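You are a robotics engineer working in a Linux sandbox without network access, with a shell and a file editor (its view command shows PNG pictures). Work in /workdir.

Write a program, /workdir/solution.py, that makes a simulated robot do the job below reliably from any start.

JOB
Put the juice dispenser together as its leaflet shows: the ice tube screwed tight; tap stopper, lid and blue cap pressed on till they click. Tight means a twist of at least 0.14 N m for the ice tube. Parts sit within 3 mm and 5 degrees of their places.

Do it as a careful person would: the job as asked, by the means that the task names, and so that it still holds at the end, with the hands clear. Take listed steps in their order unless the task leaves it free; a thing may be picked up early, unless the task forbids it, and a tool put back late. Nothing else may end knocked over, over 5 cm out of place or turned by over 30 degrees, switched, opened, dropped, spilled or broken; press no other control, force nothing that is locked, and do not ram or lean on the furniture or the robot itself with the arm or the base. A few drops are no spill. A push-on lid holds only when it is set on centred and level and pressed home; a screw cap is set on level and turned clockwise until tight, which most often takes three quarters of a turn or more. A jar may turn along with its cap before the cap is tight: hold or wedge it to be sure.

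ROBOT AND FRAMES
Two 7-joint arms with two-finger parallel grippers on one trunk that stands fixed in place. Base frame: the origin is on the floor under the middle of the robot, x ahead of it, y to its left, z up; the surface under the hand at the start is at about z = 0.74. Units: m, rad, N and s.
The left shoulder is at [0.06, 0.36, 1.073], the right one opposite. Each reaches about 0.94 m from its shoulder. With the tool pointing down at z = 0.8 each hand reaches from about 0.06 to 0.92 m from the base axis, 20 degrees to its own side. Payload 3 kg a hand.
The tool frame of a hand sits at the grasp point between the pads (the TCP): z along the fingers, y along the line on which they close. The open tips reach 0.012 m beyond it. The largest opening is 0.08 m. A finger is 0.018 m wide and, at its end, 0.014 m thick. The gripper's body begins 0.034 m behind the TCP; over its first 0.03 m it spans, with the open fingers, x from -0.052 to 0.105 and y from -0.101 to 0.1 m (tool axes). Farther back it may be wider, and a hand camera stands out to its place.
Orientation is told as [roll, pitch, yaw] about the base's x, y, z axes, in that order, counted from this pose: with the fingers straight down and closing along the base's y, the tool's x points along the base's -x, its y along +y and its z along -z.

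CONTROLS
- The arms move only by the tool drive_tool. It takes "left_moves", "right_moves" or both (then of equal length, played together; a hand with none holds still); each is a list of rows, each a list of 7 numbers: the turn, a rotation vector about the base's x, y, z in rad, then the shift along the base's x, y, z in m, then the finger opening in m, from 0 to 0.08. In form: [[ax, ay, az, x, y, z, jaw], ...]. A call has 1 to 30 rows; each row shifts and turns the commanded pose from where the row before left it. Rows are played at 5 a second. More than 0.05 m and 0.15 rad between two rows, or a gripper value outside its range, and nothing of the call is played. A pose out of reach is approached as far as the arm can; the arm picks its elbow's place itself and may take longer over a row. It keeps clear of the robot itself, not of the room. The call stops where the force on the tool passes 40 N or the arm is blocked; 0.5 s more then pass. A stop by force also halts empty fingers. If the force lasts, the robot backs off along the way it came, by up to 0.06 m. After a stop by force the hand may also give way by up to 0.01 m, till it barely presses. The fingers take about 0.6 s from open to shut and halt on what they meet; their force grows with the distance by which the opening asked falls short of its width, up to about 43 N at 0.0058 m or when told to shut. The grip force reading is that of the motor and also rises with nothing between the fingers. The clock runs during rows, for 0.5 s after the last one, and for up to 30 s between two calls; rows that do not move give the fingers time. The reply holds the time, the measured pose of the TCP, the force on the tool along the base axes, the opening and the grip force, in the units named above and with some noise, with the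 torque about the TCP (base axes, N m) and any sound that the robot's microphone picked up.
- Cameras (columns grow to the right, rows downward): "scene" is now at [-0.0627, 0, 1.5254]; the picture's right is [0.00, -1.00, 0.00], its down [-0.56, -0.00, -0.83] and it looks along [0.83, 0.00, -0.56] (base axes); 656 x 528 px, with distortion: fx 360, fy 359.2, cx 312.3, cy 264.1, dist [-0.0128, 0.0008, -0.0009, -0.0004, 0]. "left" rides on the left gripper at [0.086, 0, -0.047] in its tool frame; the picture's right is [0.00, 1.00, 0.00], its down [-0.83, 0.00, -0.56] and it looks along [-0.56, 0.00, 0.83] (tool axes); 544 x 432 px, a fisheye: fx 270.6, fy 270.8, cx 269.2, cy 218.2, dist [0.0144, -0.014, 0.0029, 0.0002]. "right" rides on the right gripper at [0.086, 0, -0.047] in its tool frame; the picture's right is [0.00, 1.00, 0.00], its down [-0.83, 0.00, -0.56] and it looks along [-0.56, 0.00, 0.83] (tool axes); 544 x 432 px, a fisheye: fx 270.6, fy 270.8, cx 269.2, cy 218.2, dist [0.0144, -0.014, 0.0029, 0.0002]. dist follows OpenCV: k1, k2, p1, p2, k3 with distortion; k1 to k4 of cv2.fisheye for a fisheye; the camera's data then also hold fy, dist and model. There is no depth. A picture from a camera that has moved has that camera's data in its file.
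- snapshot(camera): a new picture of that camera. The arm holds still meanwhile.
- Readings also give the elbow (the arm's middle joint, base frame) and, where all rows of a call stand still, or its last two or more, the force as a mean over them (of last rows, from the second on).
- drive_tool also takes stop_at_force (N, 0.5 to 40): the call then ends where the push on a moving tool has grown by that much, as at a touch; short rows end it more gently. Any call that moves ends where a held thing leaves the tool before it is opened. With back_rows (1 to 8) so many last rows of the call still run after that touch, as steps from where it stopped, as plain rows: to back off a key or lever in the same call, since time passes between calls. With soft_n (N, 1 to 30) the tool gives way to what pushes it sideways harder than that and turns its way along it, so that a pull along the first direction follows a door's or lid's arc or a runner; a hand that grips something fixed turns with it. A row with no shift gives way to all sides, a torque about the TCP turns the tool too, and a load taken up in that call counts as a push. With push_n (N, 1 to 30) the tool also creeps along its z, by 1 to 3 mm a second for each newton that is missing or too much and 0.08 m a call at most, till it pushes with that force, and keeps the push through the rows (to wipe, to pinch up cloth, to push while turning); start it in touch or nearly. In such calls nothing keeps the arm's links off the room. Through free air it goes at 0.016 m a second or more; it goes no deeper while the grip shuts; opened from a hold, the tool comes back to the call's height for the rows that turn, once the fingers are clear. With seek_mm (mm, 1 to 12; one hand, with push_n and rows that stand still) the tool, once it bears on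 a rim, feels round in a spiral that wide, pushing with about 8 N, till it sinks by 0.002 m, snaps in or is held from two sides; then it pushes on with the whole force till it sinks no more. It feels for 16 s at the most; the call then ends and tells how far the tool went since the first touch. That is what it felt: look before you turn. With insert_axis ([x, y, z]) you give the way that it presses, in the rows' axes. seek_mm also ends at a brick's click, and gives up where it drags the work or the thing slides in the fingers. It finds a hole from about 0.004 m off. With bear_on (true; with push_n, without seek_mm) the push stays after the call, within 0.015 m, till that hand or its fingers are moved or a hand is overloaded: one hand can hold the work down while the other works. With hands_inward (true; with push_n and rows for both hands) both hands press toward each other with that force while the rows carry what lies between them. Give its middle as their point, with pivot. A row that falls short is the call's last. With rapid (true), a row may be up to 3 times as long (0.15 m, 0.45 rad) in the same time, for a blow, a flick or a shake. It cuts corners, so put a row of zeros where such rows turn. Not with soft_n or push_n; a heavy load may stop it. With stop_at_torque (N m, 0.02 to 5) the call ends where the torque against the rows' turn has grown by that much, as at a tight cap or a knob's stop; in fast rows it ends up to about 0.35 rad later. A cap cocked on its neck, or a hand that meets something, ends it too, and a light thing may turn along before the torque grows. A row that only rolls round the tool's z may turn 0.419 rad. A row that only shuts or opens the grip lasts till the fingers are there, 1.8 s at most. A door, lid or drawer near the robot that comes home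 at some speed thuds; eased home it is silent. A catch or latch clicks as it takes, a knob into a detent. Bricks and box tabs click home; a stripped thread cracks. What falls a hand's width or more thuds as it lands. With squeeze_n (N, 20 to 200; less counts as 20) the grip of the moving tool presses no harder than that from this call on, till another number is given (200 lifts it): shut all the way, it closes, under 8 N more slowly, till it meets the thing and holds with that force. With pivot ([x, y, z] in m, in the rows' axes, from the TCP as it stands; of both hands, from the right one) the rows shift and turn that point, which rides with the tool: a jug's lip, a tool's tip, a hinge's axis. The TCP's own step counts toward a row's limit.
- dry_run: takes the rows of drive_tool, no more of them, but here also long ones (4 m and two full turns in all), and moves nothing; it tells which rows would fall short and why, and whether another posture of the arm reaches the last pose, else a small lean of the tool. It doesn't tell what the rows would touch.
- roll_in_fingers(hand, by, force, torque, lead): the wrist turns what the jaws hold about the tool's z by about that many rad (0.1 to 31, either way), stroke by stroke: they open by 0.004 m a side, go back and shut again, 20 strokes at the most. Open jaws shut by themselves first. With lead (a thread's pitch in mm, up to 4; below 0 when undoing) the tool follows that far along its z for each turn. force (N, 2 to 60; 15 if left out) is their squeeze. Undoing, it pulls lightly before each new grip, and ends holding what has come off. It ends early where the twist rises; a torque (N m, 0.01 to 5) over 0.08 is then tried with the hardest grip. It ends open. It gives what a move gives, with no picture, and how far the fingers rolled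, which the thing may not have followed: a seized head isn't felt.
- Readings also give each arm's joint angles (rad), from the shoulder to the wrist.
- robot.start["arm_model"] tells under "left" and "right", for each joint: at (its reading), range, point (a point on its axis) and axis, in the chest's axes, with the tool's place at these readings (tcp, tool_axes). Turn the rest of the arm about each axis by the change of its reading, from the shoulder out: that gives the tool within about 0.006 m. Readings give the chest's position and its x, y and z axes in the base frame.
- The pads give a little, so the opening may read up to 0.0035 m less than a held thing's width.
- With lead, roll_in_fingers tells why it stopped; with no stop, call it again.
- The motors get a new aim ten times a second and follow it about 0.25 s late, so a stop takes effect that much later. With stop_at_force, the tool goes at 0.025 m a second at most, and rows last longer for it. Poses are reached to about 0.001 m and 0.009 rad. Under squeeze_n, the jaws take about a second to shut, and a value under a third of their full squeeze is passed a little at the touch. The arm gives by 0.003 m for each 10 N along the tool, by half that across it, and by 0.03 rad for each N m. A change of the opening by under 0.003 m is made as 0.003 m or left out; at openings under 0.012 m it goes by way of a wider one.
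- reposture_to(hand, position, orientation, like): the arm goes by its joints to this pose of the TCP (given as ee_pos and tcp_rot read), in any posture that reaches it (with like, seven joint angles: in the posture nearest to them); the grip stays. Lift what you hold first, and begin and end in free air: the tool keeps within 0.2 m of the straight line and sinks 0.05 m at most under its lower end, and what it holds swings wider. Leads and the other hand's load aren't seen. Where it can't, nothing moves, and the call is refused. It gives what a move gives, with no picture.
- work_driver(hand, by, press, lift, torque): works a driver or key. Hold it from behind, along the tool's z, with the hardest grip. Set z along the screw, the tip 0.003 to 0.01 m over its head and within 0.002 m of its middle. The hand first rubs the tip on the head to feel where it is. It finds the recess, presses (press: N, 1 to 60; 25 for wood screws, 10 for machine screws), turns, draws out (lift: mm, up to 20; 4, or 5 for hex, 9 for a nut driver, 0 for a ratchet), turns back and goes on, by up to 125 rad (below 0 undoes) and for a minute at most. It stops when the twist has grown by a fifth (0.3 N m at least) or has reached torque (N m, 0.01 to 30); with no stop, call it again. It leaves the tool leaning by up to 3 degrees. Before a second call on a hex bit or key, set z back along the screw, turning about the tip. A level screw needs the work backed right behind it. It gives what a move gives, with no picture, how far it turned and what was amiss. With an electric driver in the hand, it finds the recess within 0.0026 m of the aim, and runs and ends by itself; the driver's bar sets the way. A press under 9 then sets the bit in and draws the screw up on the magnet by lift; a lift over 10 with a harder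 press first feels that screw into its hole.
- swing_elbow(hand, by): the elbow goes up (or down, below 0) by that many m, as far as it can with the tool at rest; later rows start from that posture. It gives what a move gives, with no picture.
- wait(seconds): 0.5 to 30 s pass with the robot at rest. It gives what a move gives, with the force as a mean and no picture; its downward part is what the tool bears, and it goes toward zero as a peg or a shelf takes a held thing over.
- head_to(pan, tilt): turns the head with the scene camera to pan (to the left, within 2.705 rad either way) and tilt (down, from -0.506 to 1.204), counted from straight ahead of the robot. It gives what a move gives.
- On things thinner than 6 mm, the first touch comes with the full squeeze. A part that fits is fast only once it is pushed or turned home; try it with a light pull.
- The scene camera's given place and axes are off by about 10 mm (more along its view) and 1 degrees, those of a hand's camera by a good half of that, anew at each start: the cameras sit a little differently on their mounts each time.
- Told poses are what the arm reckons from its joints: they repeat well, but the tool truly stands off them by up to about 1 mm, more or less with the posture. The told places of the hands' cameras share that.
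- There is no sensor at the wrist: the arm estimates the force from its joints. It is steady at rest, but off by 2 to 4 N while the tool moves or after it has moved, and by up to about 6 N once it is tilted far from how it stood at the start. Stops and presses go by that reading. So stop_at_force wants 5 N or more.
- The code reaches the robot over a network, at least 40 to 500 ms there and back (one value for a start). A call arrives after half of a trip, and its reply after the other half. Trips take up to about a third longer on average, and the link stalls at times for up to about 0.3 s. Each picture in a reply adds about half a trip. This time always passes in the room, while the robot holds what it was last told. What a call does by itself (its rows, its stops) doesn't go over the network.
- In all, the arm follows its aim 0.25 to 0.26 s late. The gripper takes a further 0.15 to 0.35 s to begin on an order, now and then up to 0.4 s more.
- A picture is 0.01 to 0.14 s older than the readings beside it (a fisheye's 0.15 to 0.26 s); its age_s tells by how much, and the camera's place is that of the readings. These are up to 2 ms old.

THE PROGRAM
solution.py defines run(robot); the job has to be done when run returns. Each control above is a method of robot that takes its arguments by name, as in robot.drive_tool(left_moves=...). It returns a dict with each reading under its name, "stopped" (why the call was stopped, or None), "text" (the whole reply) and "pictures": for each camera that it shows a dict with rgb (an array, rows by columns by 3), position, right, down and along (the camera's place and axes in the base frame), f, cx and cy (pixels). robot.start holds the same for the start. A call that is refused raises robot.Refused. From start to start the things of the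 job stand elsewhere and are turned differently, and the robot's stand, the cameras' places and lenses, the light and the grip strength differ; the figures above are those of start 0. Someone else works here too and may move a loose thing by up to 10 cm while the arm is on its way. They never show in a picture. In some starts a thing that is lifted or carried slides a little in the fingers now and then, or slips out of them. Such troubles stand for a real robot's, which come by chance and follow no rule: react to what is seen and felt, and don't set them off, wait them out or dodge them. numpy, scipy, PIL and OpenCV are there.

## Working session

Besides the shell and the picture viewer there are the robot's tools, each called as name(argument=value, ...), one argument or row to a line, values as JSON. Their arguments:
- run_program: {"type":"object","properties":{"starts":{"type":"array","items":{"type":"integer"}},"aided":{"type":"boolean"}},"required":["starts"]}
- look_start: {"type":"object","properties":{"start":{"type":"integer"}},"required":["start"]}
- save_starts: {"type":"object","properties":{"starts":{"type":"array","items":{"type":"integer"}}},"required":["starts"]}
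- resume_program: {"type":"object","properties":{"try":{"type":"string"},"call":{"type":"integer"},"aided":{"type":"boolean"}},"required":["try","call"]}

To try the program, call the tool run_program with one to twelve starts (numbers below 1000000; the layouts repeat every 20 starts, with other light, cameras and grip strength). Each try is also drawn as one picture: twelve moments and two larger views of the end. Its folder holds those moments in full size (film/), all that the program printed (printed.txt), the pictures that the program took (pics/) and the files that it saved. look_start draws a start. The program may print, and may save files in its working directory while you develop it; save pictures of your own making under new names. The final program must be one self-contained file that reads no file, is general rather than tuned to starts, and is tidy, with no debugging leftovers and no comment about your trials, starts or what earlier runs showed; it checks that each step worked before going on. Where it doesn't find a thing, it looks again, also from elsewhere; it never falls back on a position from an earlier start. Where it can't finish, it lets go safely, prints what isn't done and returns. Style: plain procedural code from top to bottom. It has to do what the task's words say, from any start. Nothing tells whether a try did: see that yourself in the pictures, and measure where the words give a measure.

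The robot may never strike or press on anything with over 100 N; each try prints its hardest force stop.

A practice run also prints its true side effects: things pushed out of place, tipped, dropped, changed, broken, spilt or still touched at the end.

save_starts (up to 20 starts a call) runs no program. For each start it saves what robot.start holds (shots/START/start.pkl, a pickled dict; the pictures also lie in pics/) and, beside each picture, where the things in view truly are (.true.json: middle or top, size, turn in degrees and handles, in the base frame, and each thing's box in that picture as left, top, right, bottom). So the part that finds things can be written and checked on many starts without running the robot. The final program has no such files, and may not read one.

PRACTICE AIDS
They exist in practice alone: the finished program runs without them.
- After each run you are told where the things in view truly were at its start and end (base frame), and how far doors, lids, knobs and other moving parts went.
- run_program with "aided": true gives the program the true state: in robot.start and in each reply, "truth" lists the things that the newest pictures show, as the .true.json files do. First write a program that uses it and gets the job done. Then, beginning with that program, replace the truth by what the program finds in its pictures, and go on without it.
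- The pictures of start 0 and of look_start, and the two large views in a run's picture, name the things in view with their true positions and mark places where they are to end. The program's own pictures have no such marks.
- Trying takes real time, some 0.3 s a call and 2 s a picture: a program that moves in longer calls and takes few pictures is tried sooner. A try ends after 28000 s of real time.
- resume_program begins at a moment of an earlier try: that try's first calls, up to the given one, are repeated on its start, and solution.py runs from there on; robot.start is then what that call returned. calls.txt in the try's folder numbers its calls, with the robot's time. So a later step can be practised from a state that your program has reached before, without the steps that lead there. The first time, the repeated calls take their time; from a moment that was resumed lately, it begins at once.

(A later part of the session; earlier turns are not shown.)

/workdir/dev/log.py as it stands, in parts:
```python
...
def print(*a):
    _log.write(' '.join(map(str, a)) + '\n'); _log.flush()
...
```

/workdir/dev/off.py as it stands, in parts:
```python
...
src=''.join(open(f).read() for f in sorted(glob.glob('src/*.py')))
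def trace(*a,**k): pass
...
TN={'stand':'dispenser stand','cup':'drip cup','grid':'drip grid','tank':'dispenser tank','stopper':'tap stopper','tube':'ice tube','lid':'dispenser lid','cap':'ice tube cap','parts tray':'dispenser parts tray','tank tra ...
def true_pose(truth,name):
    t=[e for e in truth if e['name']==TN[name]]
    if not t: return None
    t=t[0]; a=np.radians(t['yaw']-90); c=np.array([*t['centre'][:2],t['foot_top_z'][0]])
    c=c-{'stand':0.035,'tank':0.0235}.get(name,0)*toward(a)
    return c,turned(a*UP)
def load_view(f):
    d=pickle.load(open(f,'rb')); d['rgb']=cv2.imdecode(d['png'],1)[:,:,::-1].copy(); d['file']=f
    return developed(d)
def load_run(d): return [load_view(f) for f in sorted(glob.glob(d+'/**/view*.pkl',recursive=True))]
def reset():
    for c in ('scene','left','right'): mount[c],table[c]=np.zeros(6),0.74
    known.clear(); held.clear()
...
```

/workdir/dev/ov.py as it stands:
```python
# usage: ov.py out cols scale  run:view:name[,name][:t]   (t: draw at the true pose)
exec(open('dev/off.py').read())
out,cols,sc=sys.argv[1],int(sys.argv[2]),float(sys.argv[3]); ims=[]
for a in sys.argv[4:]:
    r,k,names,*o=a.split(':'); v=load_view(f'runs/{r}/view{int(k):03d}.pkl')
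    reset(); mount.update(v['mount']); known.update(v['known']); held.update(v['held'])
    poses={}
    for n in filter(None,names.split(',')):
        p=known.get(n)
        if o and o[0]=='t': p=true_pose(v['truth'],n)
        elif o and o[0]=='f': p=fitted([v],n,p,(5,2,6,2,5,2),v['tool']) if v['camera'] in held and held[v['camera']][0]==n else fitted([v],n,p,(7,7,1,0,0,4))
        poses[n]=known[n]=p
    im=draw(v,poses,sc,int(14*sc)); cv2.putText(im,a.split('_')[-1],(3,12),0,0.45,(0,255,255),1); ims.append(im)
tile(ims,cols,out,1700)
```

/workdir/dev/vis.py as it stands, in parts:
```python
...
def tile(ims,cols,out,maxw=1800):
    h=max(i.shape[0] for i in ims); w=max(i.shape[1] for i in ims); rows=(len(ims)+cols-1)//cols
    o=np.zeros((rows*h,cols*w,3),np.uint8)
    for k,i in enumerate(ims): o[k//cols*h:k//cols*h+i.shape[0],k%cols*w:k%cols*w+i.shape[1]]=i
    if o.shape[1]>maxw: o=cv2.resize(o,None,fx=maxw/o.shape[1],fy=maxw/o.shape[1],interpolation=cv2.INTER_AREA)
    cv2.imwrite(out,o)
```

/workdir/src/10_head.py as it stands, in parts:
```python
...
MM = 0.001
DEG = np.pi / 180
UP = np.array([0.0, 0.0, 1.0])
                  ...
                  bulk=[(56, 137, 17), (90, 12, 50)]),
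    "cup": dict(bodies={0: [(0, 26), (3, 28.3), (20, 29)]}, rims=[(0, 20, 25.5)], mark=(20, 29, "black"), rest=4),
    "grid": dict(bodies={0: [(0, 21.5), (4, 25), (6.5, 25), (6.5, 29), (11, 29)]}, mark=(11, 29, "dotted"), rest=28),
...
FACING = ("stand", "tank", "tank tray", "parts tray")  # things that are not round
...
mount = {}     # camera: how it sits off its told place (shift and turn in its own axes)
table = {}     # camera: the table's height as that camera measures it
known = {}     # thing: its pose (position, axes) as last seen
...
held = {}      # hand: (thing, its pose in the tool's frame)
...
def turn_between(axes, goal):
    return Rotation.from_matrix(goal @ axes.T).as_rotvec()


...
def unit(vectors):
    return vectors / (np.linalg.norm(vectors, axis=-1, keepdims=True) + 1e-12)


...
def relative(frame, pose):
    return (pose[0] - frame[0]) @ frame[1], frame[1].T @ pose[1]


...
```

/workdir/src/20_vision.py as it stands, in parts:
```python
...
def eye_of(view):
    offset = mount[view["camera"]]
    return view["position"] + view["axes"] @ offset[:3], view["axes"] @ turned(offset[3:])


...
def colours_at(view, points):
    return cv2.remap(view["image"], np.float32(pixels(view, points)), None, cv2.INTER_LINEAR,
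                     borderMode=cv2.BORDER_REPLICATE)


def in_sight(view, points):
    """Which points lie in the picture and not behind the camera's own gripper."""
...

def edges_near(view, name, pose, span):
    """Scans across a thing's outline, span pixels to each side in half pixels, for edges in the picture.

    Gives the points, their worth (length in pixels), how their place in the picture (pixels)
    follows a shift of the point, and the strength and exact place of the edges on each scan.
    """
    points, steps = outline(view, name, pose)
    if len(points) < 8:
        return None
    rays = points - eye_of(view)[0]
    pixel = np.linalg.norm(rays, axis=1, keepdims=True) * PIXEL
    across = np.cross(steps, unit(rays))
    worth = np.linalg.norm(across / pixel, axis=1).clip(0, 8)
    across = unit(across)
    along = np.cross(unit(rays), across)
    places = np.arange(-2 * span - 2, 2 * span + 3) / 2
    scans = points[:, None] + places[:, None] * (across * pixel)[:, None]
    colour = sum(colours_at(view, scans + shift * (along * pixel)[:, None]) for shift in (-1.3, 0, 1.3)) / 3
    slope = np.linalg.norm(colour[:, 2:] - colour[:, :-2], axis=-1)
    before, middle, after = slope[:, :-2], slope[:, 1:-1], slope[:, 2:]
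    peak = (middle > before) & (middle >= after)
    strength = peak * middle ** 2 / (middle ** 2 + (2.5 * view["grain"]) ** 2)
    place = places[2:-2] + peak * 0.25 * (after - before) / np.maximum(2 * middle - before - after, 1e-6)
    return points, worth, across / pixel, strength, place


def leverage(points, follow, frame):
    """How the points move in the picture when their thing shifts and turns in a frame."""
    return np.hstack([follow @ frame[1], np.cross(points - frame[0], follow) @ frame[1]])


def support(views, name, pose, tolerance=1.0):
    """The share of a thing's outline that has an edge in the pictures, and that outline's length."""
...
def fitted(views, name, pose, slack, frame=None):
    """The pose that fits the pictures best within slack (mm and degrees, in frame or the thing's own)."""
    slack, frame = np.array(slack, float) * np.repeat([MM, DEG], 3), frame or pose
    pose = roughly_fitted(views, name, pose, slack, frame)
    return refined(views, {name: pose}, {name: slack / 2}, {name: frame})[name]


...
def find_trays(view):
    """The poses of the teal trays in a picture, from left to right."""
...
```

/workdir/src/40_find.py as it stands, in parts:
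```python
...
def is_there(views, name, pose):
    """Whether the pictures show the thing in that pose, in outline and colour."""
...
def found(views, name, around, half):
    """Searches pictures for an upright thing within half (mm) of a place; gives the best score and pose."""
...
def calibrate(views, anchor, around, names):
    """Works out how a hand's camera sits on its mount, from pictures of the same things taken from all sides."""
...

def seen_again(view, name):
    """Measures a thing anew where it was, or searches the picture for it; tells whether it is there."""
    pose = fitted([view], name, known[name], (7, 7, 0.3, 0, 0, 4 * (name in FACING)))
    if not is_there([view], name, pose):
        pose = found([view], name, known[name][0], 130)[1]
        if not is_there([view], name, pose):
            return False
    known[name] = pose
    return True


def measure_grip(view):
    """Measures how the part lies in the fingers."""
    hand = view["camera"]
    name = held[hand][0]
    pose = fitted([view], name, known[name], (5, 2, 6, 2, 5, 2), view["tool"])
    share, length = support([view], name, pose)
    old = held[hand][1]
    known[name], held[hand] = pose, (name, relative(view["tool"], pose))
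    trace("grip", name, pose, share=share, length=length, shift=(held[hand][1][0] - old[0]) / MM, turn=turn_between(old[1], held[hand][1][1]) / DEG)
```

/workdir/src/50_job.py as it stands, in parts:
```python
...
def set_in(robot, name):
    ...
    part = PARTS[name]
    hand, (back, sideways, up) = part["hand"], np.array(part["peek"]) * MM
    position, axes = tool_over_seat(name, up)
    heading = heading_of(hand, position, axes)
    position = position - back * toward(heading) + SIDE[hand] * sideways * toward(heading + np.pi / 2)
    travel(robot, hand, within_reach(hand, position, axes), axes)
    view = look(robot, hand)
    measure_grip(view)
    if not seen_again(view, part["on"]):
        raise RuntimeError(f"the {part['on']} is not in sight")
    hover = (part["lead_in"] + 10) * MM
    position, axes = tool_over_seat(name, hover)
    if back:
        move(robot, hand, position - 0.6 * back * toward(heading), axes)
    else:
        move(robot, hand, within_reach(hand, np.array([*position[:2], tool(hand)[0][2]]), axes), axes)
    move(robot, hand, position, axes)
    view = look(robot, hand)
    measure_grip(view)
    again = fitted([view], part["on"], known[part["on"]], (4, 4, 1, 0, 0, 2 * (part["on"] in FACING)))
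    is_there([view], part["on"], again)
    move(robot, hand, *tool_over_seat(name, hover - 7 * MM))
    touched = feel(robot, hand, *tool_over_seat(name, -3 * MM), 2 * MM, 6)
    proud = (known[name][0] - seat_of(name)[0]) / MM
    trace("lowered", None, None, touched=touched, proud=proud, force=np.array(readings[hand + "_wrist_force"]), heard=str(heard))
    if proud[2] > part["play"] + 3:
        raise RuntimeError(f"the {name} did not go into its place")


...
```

```bash
cd /workdir; cat runs/015_start1/trace.txt | cut -c1-200; ls runs/015_start1 runs/015_start3 | head -80
```

```text
[view 0 scene t=6 call 5]
[view 1 left t=10 call 8]
[view 2 left t=13 call 11]
[view 3 left t=18 call 14]
[view 4 left t=22 call 17]
  found stand ERR(-0.3 0.3 0.5) yaw 0.1 score=1.28 share=0.84
  mount left  shift=(-2.8 4.8 23.6) turn=(0.1 -0.0 0.2) rough=0.06
[view 5 left t=29 call 21]
[view 6 left t=33 call 24]
  found tank ERR(-0.2 -0.2 0.5) yaw 0.0 score=0.87 share=0.85
  found tube ERR(0.9 -0.5 -0.3) score=1.42 share=0.73
  tray tank tray ERR(-0.7 -0.3 0.0) yaw 180.0 
[view 7 right t=40 call 28]
[view 8 right t=43 call 31]
[view 9 right t=49 call 35]
[view 10 right t=53 call 38]
  found lid ERR(0.4 -0.0 0.6) score=1.45 share=0.84
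  found cup ERR(0.5 0.8 0.9) score=1.35 share=0.80
  found grid ERR(0.3 1.0 1.1) score=1.35 share=0.78
  found stopper ERR(0.3 0.3 1.1) score=1.38 share=0.80
  found cap ERR(-0.2 0.1 0.9) score=1.31 share=0.87
  mount right  shift=(-0.8 1.3 -2.6) turn=(-0.3 0.3 0.1) rough=0.53
  tray parts tray ERR(-0.8 -0.1 0.0) yaw -179.8 
[view 11 left t=65 call 42]
  is_there stand ERR(-0.4 -0.1 1.2) yaw -0.1 share=0.84 length=1281.72 contrast=1
  turned None  
[view 12 left t=90 call 54]
  is_there stand ERR(0.2 0.5 1.1) yaw 0.1 share=0.84 length=1811.50 contrast=1
===== cup
  grasp  how=(-25.1 33.0) room=9.44 reach=-380.43
[view 13 right t=96 call 58]
  is_there cup ERR(-0.2 0.7 0.7) share=0.89 length=826.81 contrast=1
  shut  opening=57.00 off=(-0.2 -0.6 -0.4)
[view 14 right t=105 call 65]
  grip cup ERR(-1.6 0.5 0.9) tilt 1.1/0 share=0.89 length=477.29 shift=(0.6 0.2 -0.7) turn=(-1.1 -1.0 -1.4)
  is_there stand ERR(1.2 0.9 0.9) yaw -0.0 share=0.76 length=1011.21 contrast=1
[view 15 right t=108 call 69]
  grip cup ERR(-2.4 -0.8 1.2) tilt 0.3/1 share=0.89 length=468.98 shift=(0.1 -0.4 -0.2) turn=(1.2 -0.3 1.7)
  is_there stand ERR(0.9 0.6 1.4) yaw -0.3 share=0.76 length=904.54 contrast=1
    <call 71 drive_tool t=110.5: stopped in row 6 (right hand): the force on the tool changed by as much as was asked; the commanded pose now lies on the row's line, as far along as the tool got>
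  lowered  touched=True proud=(-1.3 -0.6 1.2) force=(-0.4 -0.6 1.1) heard=[]
[view 16 right t=114 call 76]
  is_there cup ERR(-1.9 -0.9 1.8) tilt 0.4/0 share=0.79 length=650.03 contrast=1
  seat  off=(-1.7 -0.6 1.4) turn=(-0.1 0.4 0.0)
===== grid
  grasp  how=(12.8 33.0) room=36.51 reach=-486.53
[view 17 right t=120 call 79]
  is_there grid ERR(-0.1 1.1 1.0) share=0.74 length=597.00 contrast=1.00
  shut  opening=56.30 off=(-0.4 -0.0 -0.1)
[view 18 right t=129 call 86]
  grip grid ERR(6.3 3.6 -0.1) tilt 1.5/0 share=0.64 length=606.33 shift=(-6.4 1.0 4.5) turn=(-0.6 -1.3 -0.5)
  is_there stand ERR(1.6 1.1 0.9) yaw 0.2 share=0.75 length=1003.57 contrast=1
[view 19 right t=132 call 90]
  grip grid ERR(0.4 -0.3 0.3) tilt 0.4/1 share=0.61 length=602.58 shift=(5.2 -1.0 -3.7) turn=(0.3 -0.1 0.8)
  is_there stand ERR(0.9 1.3 0.8) yaw -0.3 share=0.74 length=764.30 contrast=1
    <call 92 drive_tool t=135.5: stopped in row 7 (right hand): the force on the tool changed by as much as was asked; the commanded pose now lies on the row's line, as far along as the tool got>
  lowered  touched=True proud=(0.4 0.3 1.7) force=(-0.2 -0.8 -0.5) heard=[]
[view 20 right t=139 call 97]
  is_there grid ERR(-0.9 0.6 1.0) tilt 0.5/0 share=0.90 length=384.68 contrast=1.00
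  seat  off=(-1.1 -2.0 0.1) turn=(0.3 -0.4 0.0)
===== tank
  grasp  how=(8.7 0.0) room=67.16 reach=-317.69
[view 21 left t=145 call 101]
  is_there tank ERR(0.2 -0.4 1.0) yaw 0.3 share=0.79 length=1976.22 contrast=1
  shut  opening=3.50 off=(-0.7 0.2 -0.6)
[view 22 left t=157 call 110]
  grip tank ERR(-0.4 -0.4 0.7) yaw 0.9 tilt 0.4/1 share=0.62 length=1369.73 shift=(0.1 1.5 0.6) turn=(-0.1 -0.5 0.1)
  is_there stand ERR(0.8 0.2 0.7) yaw 0.2 share=0.61 length=1327.99 contrast=1
[view 23 left t=160 call 114]
  grip tank ERR(-0.2 0.7 1.1) yaw -0.2 tilt 0.6/1 share=0.65 length=1355.66 shift=(0.5 0.1 -1.0) turn=(-0.2 0.3 0.4)
  is_there stand ERR(0.1 0.5 1.4) yaw 0.2 share=0.69 length=1441.24 contrast=1
    <call 116 drive_tool t=165.4: stopped in row 19 (left hand): the force on the tool changed by as much as was asked; the commanded pose now lies on the row's line, as far along as the tool got>
  lowered  touched=True proud=(0.6 0.3 1.6) force=(-2.4 -0.2 -2.6) heard=[]
[view 24 left t=169 call 120]
  is_there tank ERR(-0.6 0.7 1.2) yaw -2.0 tilt 0.1/0 share=0.75 length=1629.90 contrast=1
  seat  off=(0.2 0.2 0.4) turn=(-0.1 0.0 -2.2)
===== stopper
    <call 122 drive_tool t=176.5: stopped in row 15 (left hand): the force on the tool changed by as much as was asked; the commanded pose now lies on the row's line, as far along as the tool got>
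  hold  touched=True off=(-0.0 -0.3 -0.5)
  hold  off=(0.1 -0.4 -0.7) force=(-0.4 0.4 14.1)
  grasp  how=(13.7 25.0) room=9.89 reach=-396.91
[view 25 right t=183 call 126]
  is_there stopper ERR(-0.5 0.5 1.2) share=0.82 length=269.42 contrast=1.00
  shut  opening=26.60 off=(-0.1 -0.4 0.6)
[view 26 right t=193 call 133]
  grip stopper ERR(1.5 1.5 0.9) tilt 3.2/0 share=0.65 length=325.85 shift=(-3.0 0.6 1.7) turn=(-1.2 -2.7 1.6)
  is_there tank ERR(1.0 0.4 -0.3) yaw 0.3 share=0.73 length=524.60 contrast=1
[view 27 right t=196 call 137]
  grip stopper ERR(-5.1 -1.0 2.7) tilt 0.9/3 share=0.70 length=335.94 shift=(6.6 0.3 -5.2) turn=(1.1 0.8 0.5)
  is_there tank ERR(1.6 0.8 -1.1) yaw 0.3 share=0.69 length=427.03 contrast=1
    <call 139 drive_tool t=198.2: stopped in row 3 (right hand): the force on the tool changed by as much as was asked; the commanded pose now lies on the row's line, as far along as the tool got>
  lowered  touched=True proud=(-0.4 0.4 19.3) force=(-1.1 -0.2 0.8) heard=[]
Traceback (most recent call last):
  File "solution.py", line 983, in run
    _run(W())
    ~~~~^^^^^
  File "solution.py", line 915, in run
    set_in(robot, name)
    ~~~~~~^^^^^^^^^^^^^
  File "solution.py", line 835, in set_in
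    raise RuntimeError(f"the {name} did not go into its place")
RuntimeError: the stopper did not go into its place

runs/015_start1:
calls.txt
film
film.png
pics
printed.txt
solution.py
trace.txt
view000.pkl
view001.pkl
view002.pkl
view003.pkl
view004.pkl
view005.pkl
view006.pkl
view007.pkl
view008.pkl
view009.pkl
view010.pkl
view011.pkl
view012.pkl
view013.pkl
view014.pkl
view015.pkl
view016.pkl
view017.pkl
view018.pkl
view019.pkl
view020.pkl
view021.pkl
view022.pkl
view023.pkl
view024.pkl
view025.pkl
view026.pkl
view027.pkl

runs/015_start3:
calls.txt
film
film.png
pics
printed.txt
solution.py
trace.txt
view000.pkl
view001.pkl
view002.pkl
view003.pkl
view004.pkl
view005.pkl
view006.pkl
view007.pkl
view008.pkl
view009.pkl
view010.pkl
view011.pkl
view012.pkl
view013.pkl
view014.pkl
view015.pkl
```

View /workdir/start0/pics/000_scene.png

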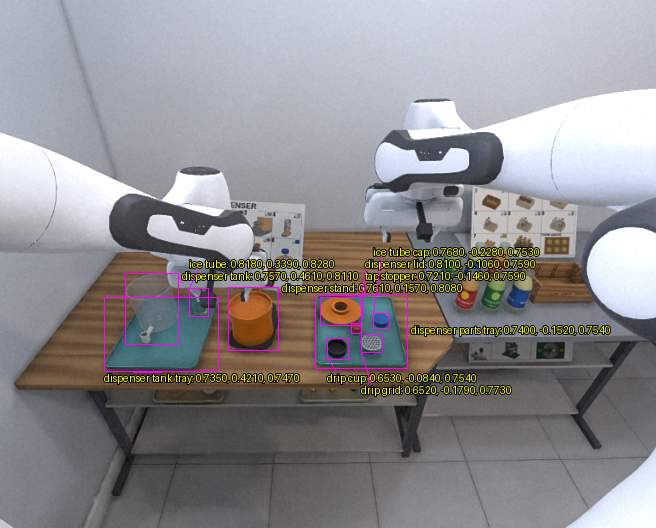

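```bash
cd /workdir; python3 dev/ov.py dev/a.png 4 2.5 015_start1:13:cup:f 015_start1:14:cup:f 015_start1:17:grid:f 015_start1:18:grid:f 015_start1:19:grid:f 015_start1:25:stopper:f 015_start1:26:stopper:f 015_start1:27:stopper:f; python3 -c "
from PIL import Image; print(Image.open('/workdir/dev/a.png').size)"
```

```text
(1700, 587)
```

View /workdir/dev/a.png

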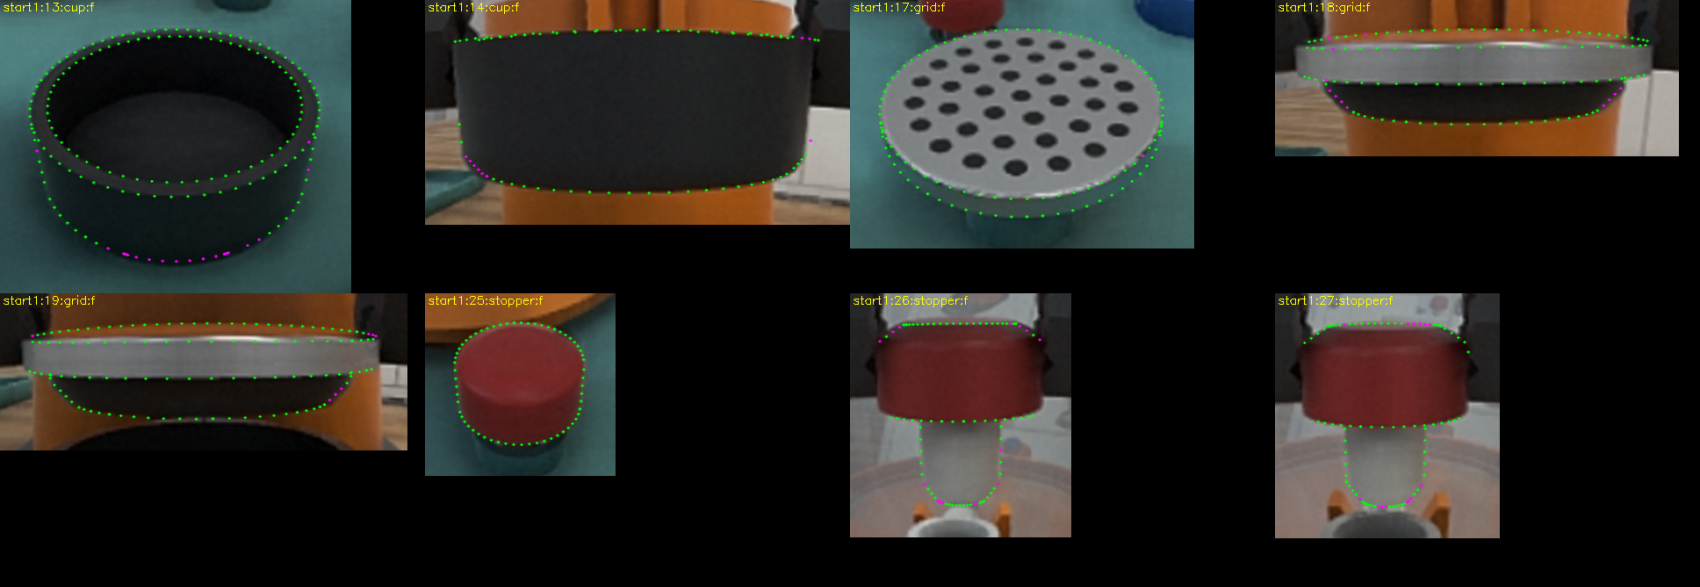

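```bash
cd /workdir; cat > dev/ev.py <<'EOF'
# offline accuracy check: recalibrate, then refit every logged view from the true pose
import sys
exec(open('dev/off.py').read())
def mid_err(n,p,t):
    t=[e for e in t if e['name']==TN[n]][0]
    return (p[0]+p[1]@np.array([{'stand':.035,'tank':.0235}.get(n,0),0,t['size'][2]/2])-t['centre'])/MM
def evaluate(d,verbose=True):
    V=load_run(d); reset(); T=sum((v['truth'] for v in V),[])
    tr=find_trays(V[0]); gap=(tr[0][0]+tr[1][0])/2
    calibrate(V[1:5],'column',gap,['stand']); calibrate(V[7:11],'lid',tr[1][0],('lid','cup','grid','stopper','cap'))
    print('==',d,mount['left'][:3]/MM,mount['right'][:3]/MM,{k:round(v*1000,1) for k,v in table.items()})
    out=[]
    for k,v in enumerate(V):
        if k<11: continue
        known.clear(); known.update(v['known']); h=v['camera']; s='%2d %-5s'%(k,h)
        for n in ('stand','tank',*([v['held'][h][0]] if h in v['held'] else [])):
            p=true_pose(v['truth'],n)
            if p is None: continue
            if h in v['held'] and v['held'][h][0]==n:
                e0=mid_err(n,known[n],v['truth'])
                q=fitted([v],n,known[n],(5,2,6,2,5,2),v['tool']); s+=' | held %s'%n
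            else:
                if support([v],n,p)[1]<400: continue
                p=(p[0]+(table[h]-0.74)*UP,p[1])
                q=fitted([v],n,p,(5,5,0.1,0,0,4)); s+=' | %s'%n
            e=mid_err(n,q,v['truth']); f=unit((q[0]-eye_of(v)[0])*[1,1,0])
            s+=' far %.1f side %.1f z %.1f sh %.2f'%(e@f,np.cross(f,e)[2],e[2],support([v],n,q)[0])
        print(s)
if __name__=='__main__':
    for d in sys.argv[1:]: evaluate(d)
EOF
python3 dev/ev.py runs/015_start1 runs/015_start3
cat > dev/ev2.py <<'EOF'
import sys
__name__='x'
exec(open('dev/ev.py').read())
def developed(view):
    image = cv2.GaussianBlur(np.float32(view["rgb"]) + 4, (0, 0), 0.7)
    slope = np.linalg.norm(np.diff(16*np.sqrt(image[100:-100, 100:-100]), axis=1), axis=-1)
    return dict(view, image=image, grain=max(np.percentile(slope, 35), 0.5))
s=src[src.index('def edges_near'):src.index('def leverage')]
s=s.replace("strength = peak * middle ** 2 / (middle ** 2 + (2.5 * view[\"grain\"]) ** 2)","strength = peak * middle ** 2 / (middle ** 2 + (2.5 * view['grain']) ** 2 * colour[:,2:-2].mean(-1)/64)")
exec(s)
def plan_view(view, centre, half, step):
    ticks = np.arange(-half, half + step / 2, step)
    points = centre + np.stack(np.meshgrid(ticks, ticks, [0.0], indexing="ij"), -1)[:, :, 0]
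    return 16*np.sqrt(colours_at(view, points)), points, in_sight(view, points)
for d in sys.argv[1:]: evaluate(d)
EOF
python3 dev/ev2.py runs/015_start1 runs/015_start3
```

```text
== runs/015_start1 [-2.74  4.78 23.77] [-0.93  1.26 -2.26] {'scene': 740.0, 'left': np.float64(740.2), 'right': np.float64(740.9)}
11 left  | stand far -0.2 side -0.1 z 0.9 sh 0.80
12 left  | stand far 0.3 side 0.5 z 0.7 sh 0.84
13 right
14 right | stand far 0.2 side 0.4 z 1.3 sh 0.73 | held cup far -1.2 side 0.8 z 0.4 sh 0.86
15 right | stand far 0.4 side -0.4 z 1.3 sh 0.67 | held cup far -2.5 side 0.7 z 0.7 sh 0.85
16 right | stand far 0.7 side 0.4 z 1.2 sh 0.77
17 right
18 right | stand far 0.7 side 0.4 z 1.3 sh 0.74 | held grid far 1.3 side 0.5 z -0.1 sh 0.82
19 right | stand far 0.4 side 0.9 z 1.2 sh 0.68 | held grid far 0.4 side 0.4 z 0.2 sh 0.85
20 right | stand far 0.7 side 0.7 z 1.3 sh 0.71
21 left  | tank far 0.5 side -0.1 z 0.8 sh 0.79
22 left  | stand far 0.4 side 0.7 z 0.7 sh 0.62 | held tank far -0.0 side -0.3 z 1.4 sh 0.67 | held tank far -0.0 side -0.3 z 1.4 sh 0.67
23 left  | stand far 0.1 side 0.6 z 0.7 sh 0.69 | held tank far -0.3 side 0.6 z 0.9 sh 0.66 | held tank far -0.3 side 0.6 z 0.9 sh 0.66
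24 left  | stand far 0.0 side 0.4 z 0.7 sh 0.75 | tank far -0.1 side -0.2 z 0.8 sh 0.79
25 right
26 right | stand far 0.6 side 0.3 z 1.2 sh 0.74 | tank far -0.3 side -0.4 z 0.3 sh 0.70 | held stopper far -0.3 side 0.7 z -0.2 sh 0.69
27 right | stand far 0.5 side 0.4 z 1.2 sh 0.72 | tank far -0.9 side -0.3 z 0.4 sh 0.69 | held stopper far 1.7 side 0.4 z -0.4 sh 0.73
== runs/015_start3 [-0.44  0.81 12.87] [ 3.64 -0.76 -5.92] {'scene': 740.0, 'left': np.float64(740.0), 'right': np.float64(740.0)}
11 left  | stand far -0.0 side 0.4 z 0.6 sh 0.81
12 left  | stand far 0.1 side 0.1 z 0.5 sh 0.83 | tank far 3.6 side 1.7 z 0.5 sh 0.72
13 right
14 right | stand far 1.2 side 0.1 z 0.4 sh 0.74 | held cup far -1.2 side 0.7 z -0.3 sh 0.87
15 right | stand far 1.3 side -0.1 z 0.5 sh 0.66 | held cup far -1.1 side -0.2 z -0.2 sh 0.86
== runs/015_start1 [-2.76  4.77 23.73] [-1.    1.31 -2.42] {'scene': 740.0, 'left': np.float64(740.3), 'right': np.float64(740.9)}
11 left  | stand far -0.2 side -0.1 z 0.9 sh 0.79
12 left  | stand far 0.3 side 0.5 z 0.7 sh 0.84
13 right
14 right | stand far 0.3 side 0.4 z 1.3 sh 0.74 | held cup far -1.6 side 0.4 z 0.7 sh 0.86
15 right | stand far 0.3 side 0.3 z 1.4 sh 0.66 | held cup far -2.5 side 0.7 z 0.7 sh 0.83
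16 right | stand far 0.5 side 0.5 z 1.3 sh 0.78
17 right
18 right | stand far 0.5 side 0.4 z 1.4 sh 0.75 | held grid far 4.9 side 1.2 z -1.4 sh 0.78
19 right | stand far 0.3 side 0.8 z 1.2 sh 0.70 | held grid far 0.3 side 0.5 z 0.3 sh 0.85
20 right | stand far 0.5 side 0.6 z 1.4 sh 0.74
21 left  | tank far 0.5 side -0.2 z 0.8 sh 0.79
22 left  | stand far 0.3 side 0.6 z 0.7 sh 0.62 | held tank far 0.0 side -0.3 z 1.4 sh 0.66 | held tank far 0.0 side -0.3 z 1.4 sh 0.66
23 left  | stand far 0.1 side 0.6 z 0.7 sh 0.69 | held tank far -0.3 side 0.6 z 1.0 sh 0.65 | held tank far -0.3 side 0.6 z 1.0 sh 0.65
24 left  | stand far -0.0 side 0.4 z 0.7 sh 0.75 | tank far -0.1 side -0.2 z 0.8 sh 0.79
25 right
26 right | stand far 0.5 side 0.2 z 1.2 sh 0.77 | tank far -0.2 side -0.4 z 0.3 sh 0.69 | held stopper far 0.6 side 0.8 z -0.4 sh 0.69
27 right | stand far 0.3 side 0.4 z 1.3 sh 0.73 | tank far -0.9 side -0.3 z 0.4 sh 0.67 | held stopper far 1.7 side 0.4 z -0.3 sh 0.75
== runs/015_start3 [-0.49  0.77 12.9 ] [ 3.69 -0.81 -6.07] {'scene': 740.0, 'left': np.float64(740.0), 'right': np.float64(740.0)}
11 left  | stand far -0.0 side 0.4 z 0.6 sh 0.82
12 left  | stand far 0.1 side 0.1 z 0.5 sh 0.83 | tank far 4.0 side 1.8 z 0.5 sh 0.70
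13 right
14 right | stand far 1.1 side 0.2 z 0.4 sh 0.74 | held cup far -1.5 side 0.7 z -0.2 sh 0.87
15 right | stand far 1.3 side 0.2 z 0.4 sh 0.65 | held cup far -1.6 side 0.1 z 0.5 sh 0.84
```

```bash
cd /workdir; python3 - <<'EOF'
import re
exec(open('dev/off.py').read())
v=load_view('runs/015_start1/view009.pkl')
for e in v['truth']: print(e['name'],e['size'])
p='src/10_head.py'; s=open(p).read()
s=s.replace('"cup": dict(bodies={0: [(0, 26), (3, 28.3), (20, 29)]}, rims=[(0, 20, 25.5)], mark=(20, 29, "black"), rest=4)','"cup": dict(bodies={0: [(0, 26), (2, 28.5), (20, 29.5)]}, rims=[(0, 20, 25.5)], mark=(20, 29, "black"), rest=4)')
open(p,'w').write(s)
p='src/40_find.py'; s=open(p).read()
a=s.index('def seen_again'); 
s=s[:a]+'''def seen_again(view, name):
    """Measures a thing anew where it was, or searches the picture for it; tells whether it is there."""
    height = known[name][0][2]
    pose = fitted([view], name, known[name], (6, 6, 1, 0, 0, 4 * (name in FACING)))
    if not is_there([view], name, pose):
        pose = found([view], name, known[name][0], 130)[1]
        if not is_there([view], name, pose):
            return False
    known[name] = np.array([*pose[0][:2], height]), pose[1]
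    return True


def measure_grip(view):
    """Measures how the part lies in the fingers; it counts as slid only where that fits clearly better."""
    hand = view["camera"]
    name = held[hand][0]
    kept = fitted([view], name, known[name], (0.5, 1, 0.5, 0.3, 1, 0.3), view["tool"])
    slid = fitted([view], name, known[name], (6, 1, 8, 1, 8, 1), view["tool"])
    shares = [support([view], name, pose)[0] for pose in (kept, slid)]
    pose = slid if shares[1] > shares[0] + 0.07 else kept
    old = held[hand][1]
    known[name], held[hand] = pose, (name, relative(view["tool"], pose))
    trace("grip", name, pose, shares=np.array(shares) * 100, shift=(held[hand][1][0] - old[0]) / MM, turn=turn_between(old[1], held[hand][1][1]) / DEG)
'''
open(p,'w').write(s)
p='src/50_job.py'; s=open(p).read()
s=s.replace('''    again = fitted([view], part["on"], known[part["on"]], (4, 4, 1, 0, 0, 2 * (part["on"] in FACING)))
    is_there([view], part["on"], again)
''','''    seen_again(view, part["on"])
''')
open(p,'w').write(s)
EOF
cat dev/mk.sh; sh dev/mk.sh; python3 dev/ev.py runs/015_start1 | grep held
```

```text
dispenser stand [0.132, 0.202, 0.137]
drip cup [0.058, 0.058, 0.02]
drip grid [0.058, 0.058, 0.011]
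dispenser tank [0.124, 0.17, 0.135]
tap stopper [0.028, 0.028, 0.031]
ice tube [0.04, 0.04, 0.168]
dispenser lid [0.13, 0.13, 0.03]
ice tube cap [0.05, 0.05, 0.018]
dispenser parts tray [0.25, 0.29, 0.028]
dispenser leaflet [0.42, 0.193, 0.265]
dispenser tank tray [0.25, 0.29, 0.014]
ripe mango bottle [0.054, 0.054, 0.148]
#!/bin/sh
cd /workdir; cat src/*.py dev/log.py > solution.py; python3 -m py_compile solution.py
14 right | stand far 0.3 side 0.3 z 1.2 sh 0.76 | held cup far -1.5 side 0.4 z 0.8 sh 0.84
15 right | stand far 0.5 side 0.7 z 1.3 sh 0.67 | held cup far -2.8 side 1.0 z 1.1 sh 0.83
18 right | stand far 0.6 side 0.2 z 1.3 sh 0.76 | held grid far 0.9 side 0.5 z 0.2 sh 0.83
19 right | stand far 0.5 side 0.7 z 1.2 sh 0.71 | held grid far -0.0 side 0.5 z 0.5 sh 0.85
22 left  | stand far 0.4 side 0.7 z 0.7 sh 0.62 | held tank far -0.0 side -0.3 z 1.4 sh 0.67 | held tank far -0.0 side -0.3 z 1.4 sh 0.67
23 left  | stand far 0.1 side 0.6 z 0.7 sh 0.69 | held tank far -0.3 side 0.6 z 0.9 sh 0.66 | held tank far -0.3 side 0.6 z 0.9 sh 0.66
26 right | stand far 0.3 side 0.2 z 1.2 sh 0.76 | tank far -0.1 side -0.4 z 0.2 sh 0.71 | held stopper far -0.0 side 0.7 z -0.2 sh 0.70
27 right | stand far 0.1 side 0.4 z 1.2 sh 0.75 | tank far -0.8 side -0.4 z 0.4 sh 0.70 | held stopper far 1.7 side 0.4 z -0.2 sh 0.73
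```

run_program(
  starts=[1,3],
  aided=true,
)

```text
start 1: the program ran to its end; ended at 91 s after 53 calls; force stops 0; side effects: none; picture: runs/016_start1/film.png
truly, at the start (base frame, m): dispenser stand middle [0.493, 0.116, 0.808], turned 63.0 degrees; drip cup middle [0.406, -0.119, 0.754], turned -89.0 degrees; drip grid middle [0.41, -0.214, 0.773], turned -89.0 degrees; dispenser tank middle [0.497, 0.427, 0.811], turned -81.0 degrees; tap stopper middle [0.477, -0.177, 0.759], turned -89.0 degrees; ice tube middle [0.578, 0.318, 0.828], turned -81.0 degrees; dispenser lid middle [0.564, -0.132, 0.759], turned -89.0 degrees; ice tube cap middle [0.529, -0.256, 0.753], turned -89.0 degrees; dispenser leaflet middle [0.783, 0.066, 0.873], turned -89.0 degrees; dispenser parts tray middle [0.498, -0.181, 0.754], turned -89.0 degrees; ripe mango bottle middle [0.585, -0.56, 0.814], turned -40.0 degrees; dispenser tank tray middle [0.482, 0.384, 0.747], turned -81.0 degrees; green mango bottle middle [0.745, -0.56, 0.814], turned 10.0 degrees; green mango bottle middle [0.585, -0.645, 0.814], turned -15.0 degrees
truly, at the end (base frame, m): dispenser stand middle [0.428, 0.116, 0.808], turned 102.0 degrees; drip cup middle [0.406, -0.119, 0.754], turned -89.0 degrees; drip grid middle [0.41, -0.214, 0.773], turned -89.0 degrees; dispenser tank middle [0.497, 0.427, 0.811], turned -81.0 degrees; tap stopper middle [0.477, -0.177, 0.759], turned -89.0 degrees; ice tube middle [0.578, 0.318, 0.828], turned -81.0 degrees; dispenser lid middle [0.564, -0.132, 0.759], turned -89.0 degrees; ice tube cap middle [0.529, -0.256, 0.753], turned -89.0 degrees; dispenser leaflet middle [0.783, 0.066, 0.873], turned -89.0 degrees; dispenser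 tank tray middle [0.482, 0.384, 0.747], turned -81.0 degrees; dispenser parts tray middle [0.498, -0.181, 0.754], turned -89.0 degrees
Traceback (most recent call last):
RuntimeError: the stand is not in sight

start 3: the program ran to its end; ended at 139 s after 79 calls; force stops 0; side effects: none; picture: runs/016_start3/film.png
truly, at the start (base frame, m): dispenser stand middle [0.58, 0.116, 0.808], turned -90.0 degrees; drip cup middle [0.447, -0.052, 0.754], turned -85.0 degrees; drip grid middle [0.457, -0.146, 0.773], turned -85.0 degrees; dispenser tank middle [0.552, 0.469, 0.811], turned -88.0 degrees; tap stopper middle [0.522, -0.106, 0.759], turned -85.0 degrees; ice tube middle [0.618, 0.351, 0.828], turned -88.0 degrees; dispenser lid middle [0.606, -0.055, 0.759], turned -85.0 degrees; ice tube cap middle [0.579, -0.181, 0.753], turned -85.0 degrees; dispenser parts tray middle [0.542, -0.109, 0.754], turned -85.0 degrees; dispenser tank tray middle [0.531, 0.428, 0.747], turned -88.0 degrees; dispenser leaflet middle [0.849, 0.141, 0.873], turned -81.0 degrees
truly, at the end (base frame, m): dispenser stand middle [0.572, 0.155, 0.808], turned -70.0 degrees; drip cup middle [0.515, 0.135, 0.762], turned -44.0 degrees; drip grid middle [0.457, -0.146, 0.773], turned -85.0 degrees; dispenser tank middle [0.552, 0.469, 0.811], turned -88.0 degrees; tap stopper middle [0.522, -0.106, 0.759], turned -85.0 degrees; ice tube middle [0.618, 0.351, 0.828], turned -88.0 degrees; dispenser lid middle [0.606, -0.055, 0.759], turned -85.0 degrees; ice tube cap middle [0.579, -0.181, 0.753], turned -85.0 degrees; dispenser parts tray middle [0.542, -0.109, 0.754], turned -85.0 degrees; ripe mango bottle middle [0.635, -0.51, 0.814], turned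 -40.0 degrees; dispenser tank tray middle [0.531, 0.428, 0.747], turned -88.0 degrees
Traceback (most recent call last):
RuntimeError: the fingers did not close on the grid
```

```bash
cd /workdir; tail -n 22 runs/016_start1/trace.txt | cut -c1-220; tail -n 32 runs/016_start3/trace.txt | cut -c1-220; tail -n 16 runs/016_start1/calls.txt | cut -c1-200; cat runs/016_start1/printed.txt | head
```

```text
  found stopper ERR(0.5 0.3 0.7) score=1.36 share=0.81
  found cap ERR(-0.3 0.4 1.1) score=1.31 share=0.84
  mount right  shift=(-1.1 1.6 -2.6) turn=(-0.2 0.4 -0.0) rough=0.51 table=740.55
  tray parts tray ERR(-0.8 -0.3 0.0) yaw -179.6 
[view 11 left t=67 call 42]
  is_there stand ERR(-0.3 0.6 0.5) yaw -0.2 share=0.83 length=1369.01 contrast=1
  turned None  
[view 12 left t=91 call 53]
  is_there stand ERR(76.2 -16.2 -0.0) yaw -174.7 share=0.28 length=2062.51 contrast=1
  found stand ERR(-23.5 -14.1 0.7) yaw -125.3 score=0.76 share=0.36
  is_there stand ERR(-23.5 -14.1 0.7) yaw -125.3 share=0.36 length=1323.54 contrast=1
Traceback (most recent call last):
  File "solution.py", line 1000, in run
    _run(W())
    ~~~~^^^^^
  File "solution.py", line 921, in run
    turn_stand(robot)
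    ~~~~~~~~~~^^^^^^^
  File "solution.py", line 741, in turn_stand
    raise RuntimeError("the stand is not in sight")
RuntimeError: the stand is not in sight

  grasp  how=(-21.5 33.0) room=9.30 reach=-314.46
[view 13 right t=101 call 55]
  is_there cup ERR(1.1 0.4 -0.8) share=0.69 length=788.08 contrast=1
  shut  opening=57.00 off=(-0.1 0.1 -0.3)
[view 14 right t=113 call 62]
  grip cup ERR(0.1 0.5 -0.4) tilt 0.7/0 shares=(84.4 86.2) shift=(1.2 1.1 -0.2) turn=(-0.0 0.8 0.3)
  is_there stand ERR(1.4 0.1 0.1) yaw -0.4 share=0.75 length=1296.72 contrast=1
[view 15 right t=118 call 66]
  grip cup ERR(-0.8 0.1 -0.6) tilt 0.2/1 shares=(79.7 80.4) shift=(0.3 -0.2 -0.4) turn=(-0.1 -0.1 0.2)
  is_there stand ERR(1.2 0.3 0.5) yaw -0.1 share=0.66 length=1272.83 contrast=1
    <call 68 drive_tool t=122.2: stopped in row 7 (right hand): the force on the tool changed by as much as was asked; the commanded pose now lies on the row's line, as far along as the tool got>
  lowered  touched=True proud=(-0.5 0.8 -0.4) force=(0.6 -0.6 0.9) heard=[]
[view 16 right t=127 call 73]
  is_there cup ERR(-0.1 0.1 0.4) tilt 0.2/0 share=0.79 length=501.93 contrast=1
  seat  off=(-0.1 1.0 0.2) turn=(0.1 0.2 0.0)
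===== grid
  grasp  how=(18.3 33.0) room=35.04 reach=-423.01
[view 17 right t=131 call 76]
  is_there grid ERR(0.3 0.3 0.4) share=0.84 length=469.09 contrast=1.00
    <call 78 drive_tool t=134.7: right hand out of reach, approached as far as the arm can: row 1 (row 1: joint 3, 6 at its end (1 is at the shoulder); short by 0.006 m and 0.017 rad)>
  shut  opening=0.00 off=(1.8 0.2 36.0)
Traceback (most recent call last):
  File "solution.py", line 1000, in run
    _run(W())
    ~~~~^^^^^
  File "solution.py", line 930, in run
    pick(robot, name)
    ~~~~^^^^^^^^^^^^^
  File "solution.py", line 806, in pick
    raise RuntimeError(f"the fingers did not close on the {name}")
RuntimeError: the fingers did not close on the grid

38 53.9 s snapshot
39 63.2 s drive_tool
40 66.0 s drive_tool
41 67.0 s wait
42 67.1 s snapshot
43 68.4 s drive_tool
44 70.2 s drive_tool
45 71.5 s drive_tool
46 78.1 s drive_tool
47 81.3 s drive_tool
48 83.5 s drive_tool
49 84.5 s drive_tool
50 85.3 s drive_tool
51 90.2 s drive_tool
52 91.3 s wait
53 91.4 s snapshot
Traceback (most recent call last):
RuntimeError: the stand is not in sight
```

View /workdir/runs/016_start1/film.png

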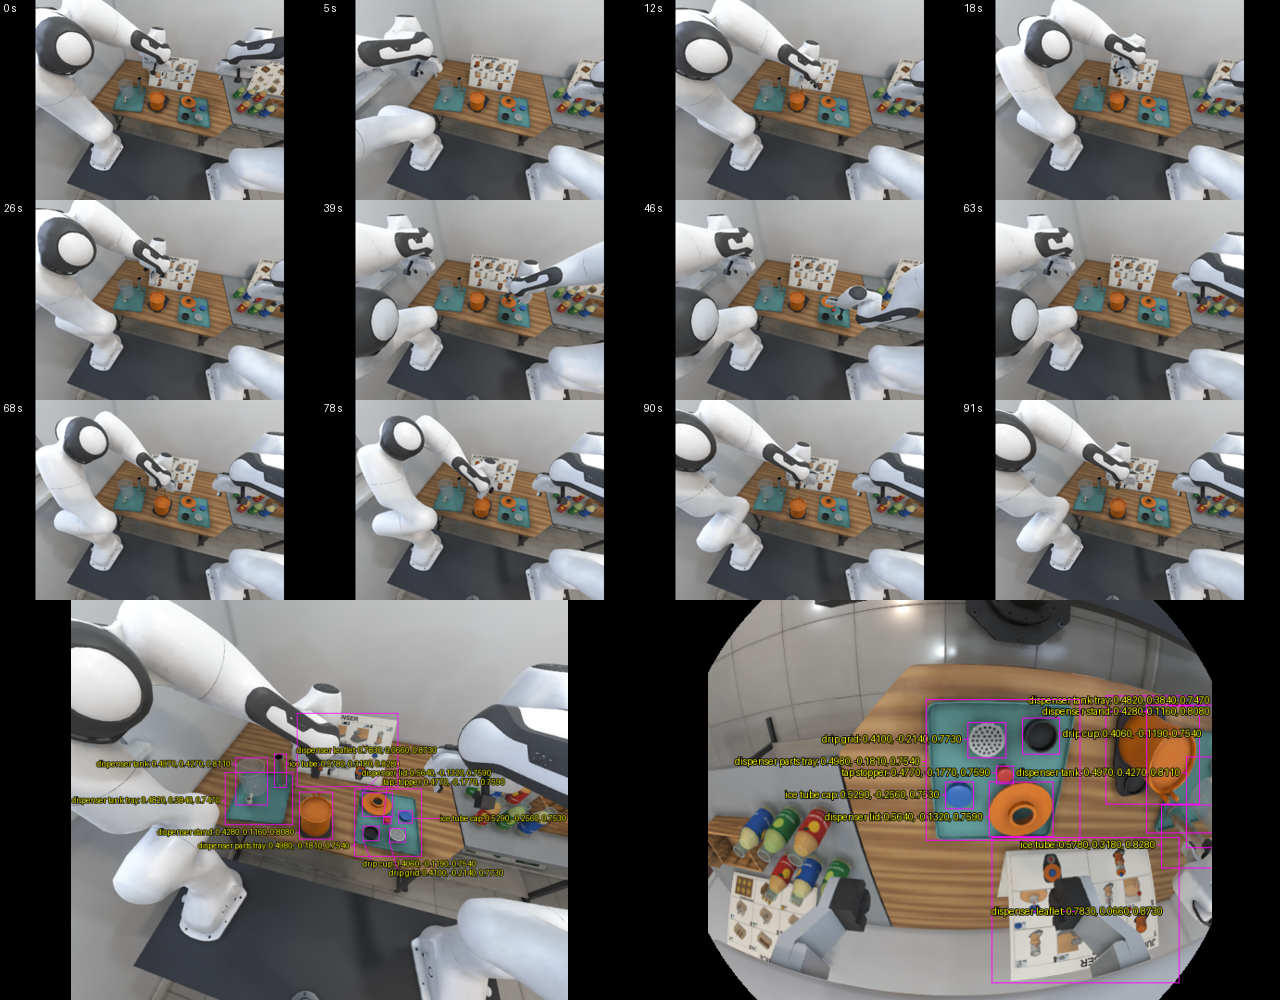

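```bash
cd /workdir; ls runs/016_start1/film; python3 - <<'EOF'
import cv2,glob,sys
sys.path.insert(0,'dev')
from vis import tile
fs=sorted(glob.glob('runs/016_start1/film/*'))
ims=[cv2.imread(f) for f in fs[8:11]]
print([i.shape for i in ims])
h,w=ims[0].shape[:2]
ims=[cv2.resize(i[int(h*.25):int(h*.7),int(w*.3):int(w*.8)],None,fx=2,fy=2,interpolation=cv2.INTER_CUBIC) for i in ims]
ims+= [cv2.imread(f)[::-1,::-1] for f in sorted(glob.glob('runs/016_start1/pics/*left.png'))[-2:]]
tile(ims,3,'dev/a.png',1500)
EOF
grep -n "drive_tool" runs/016_start3/calls.txt | tail -5
```

```text
00_0s.png
01_5s.png
02_12s.png
03_18s.png
04_26s.png
05_39s.png
06_46s.png
07_63s.png
08_68s.png
09_78s.png
10_90s.png
11_91s.png
[(400, 640, 3), (400, 640, 3), (400, 640, 3)]
71:71 125.8 s drive_tool
74:74 130.1 s drive_tool
77:77 133.6 s drive_tool
78:78 134.7 s drive_tool
79:79 138.7 s drive_tool
```

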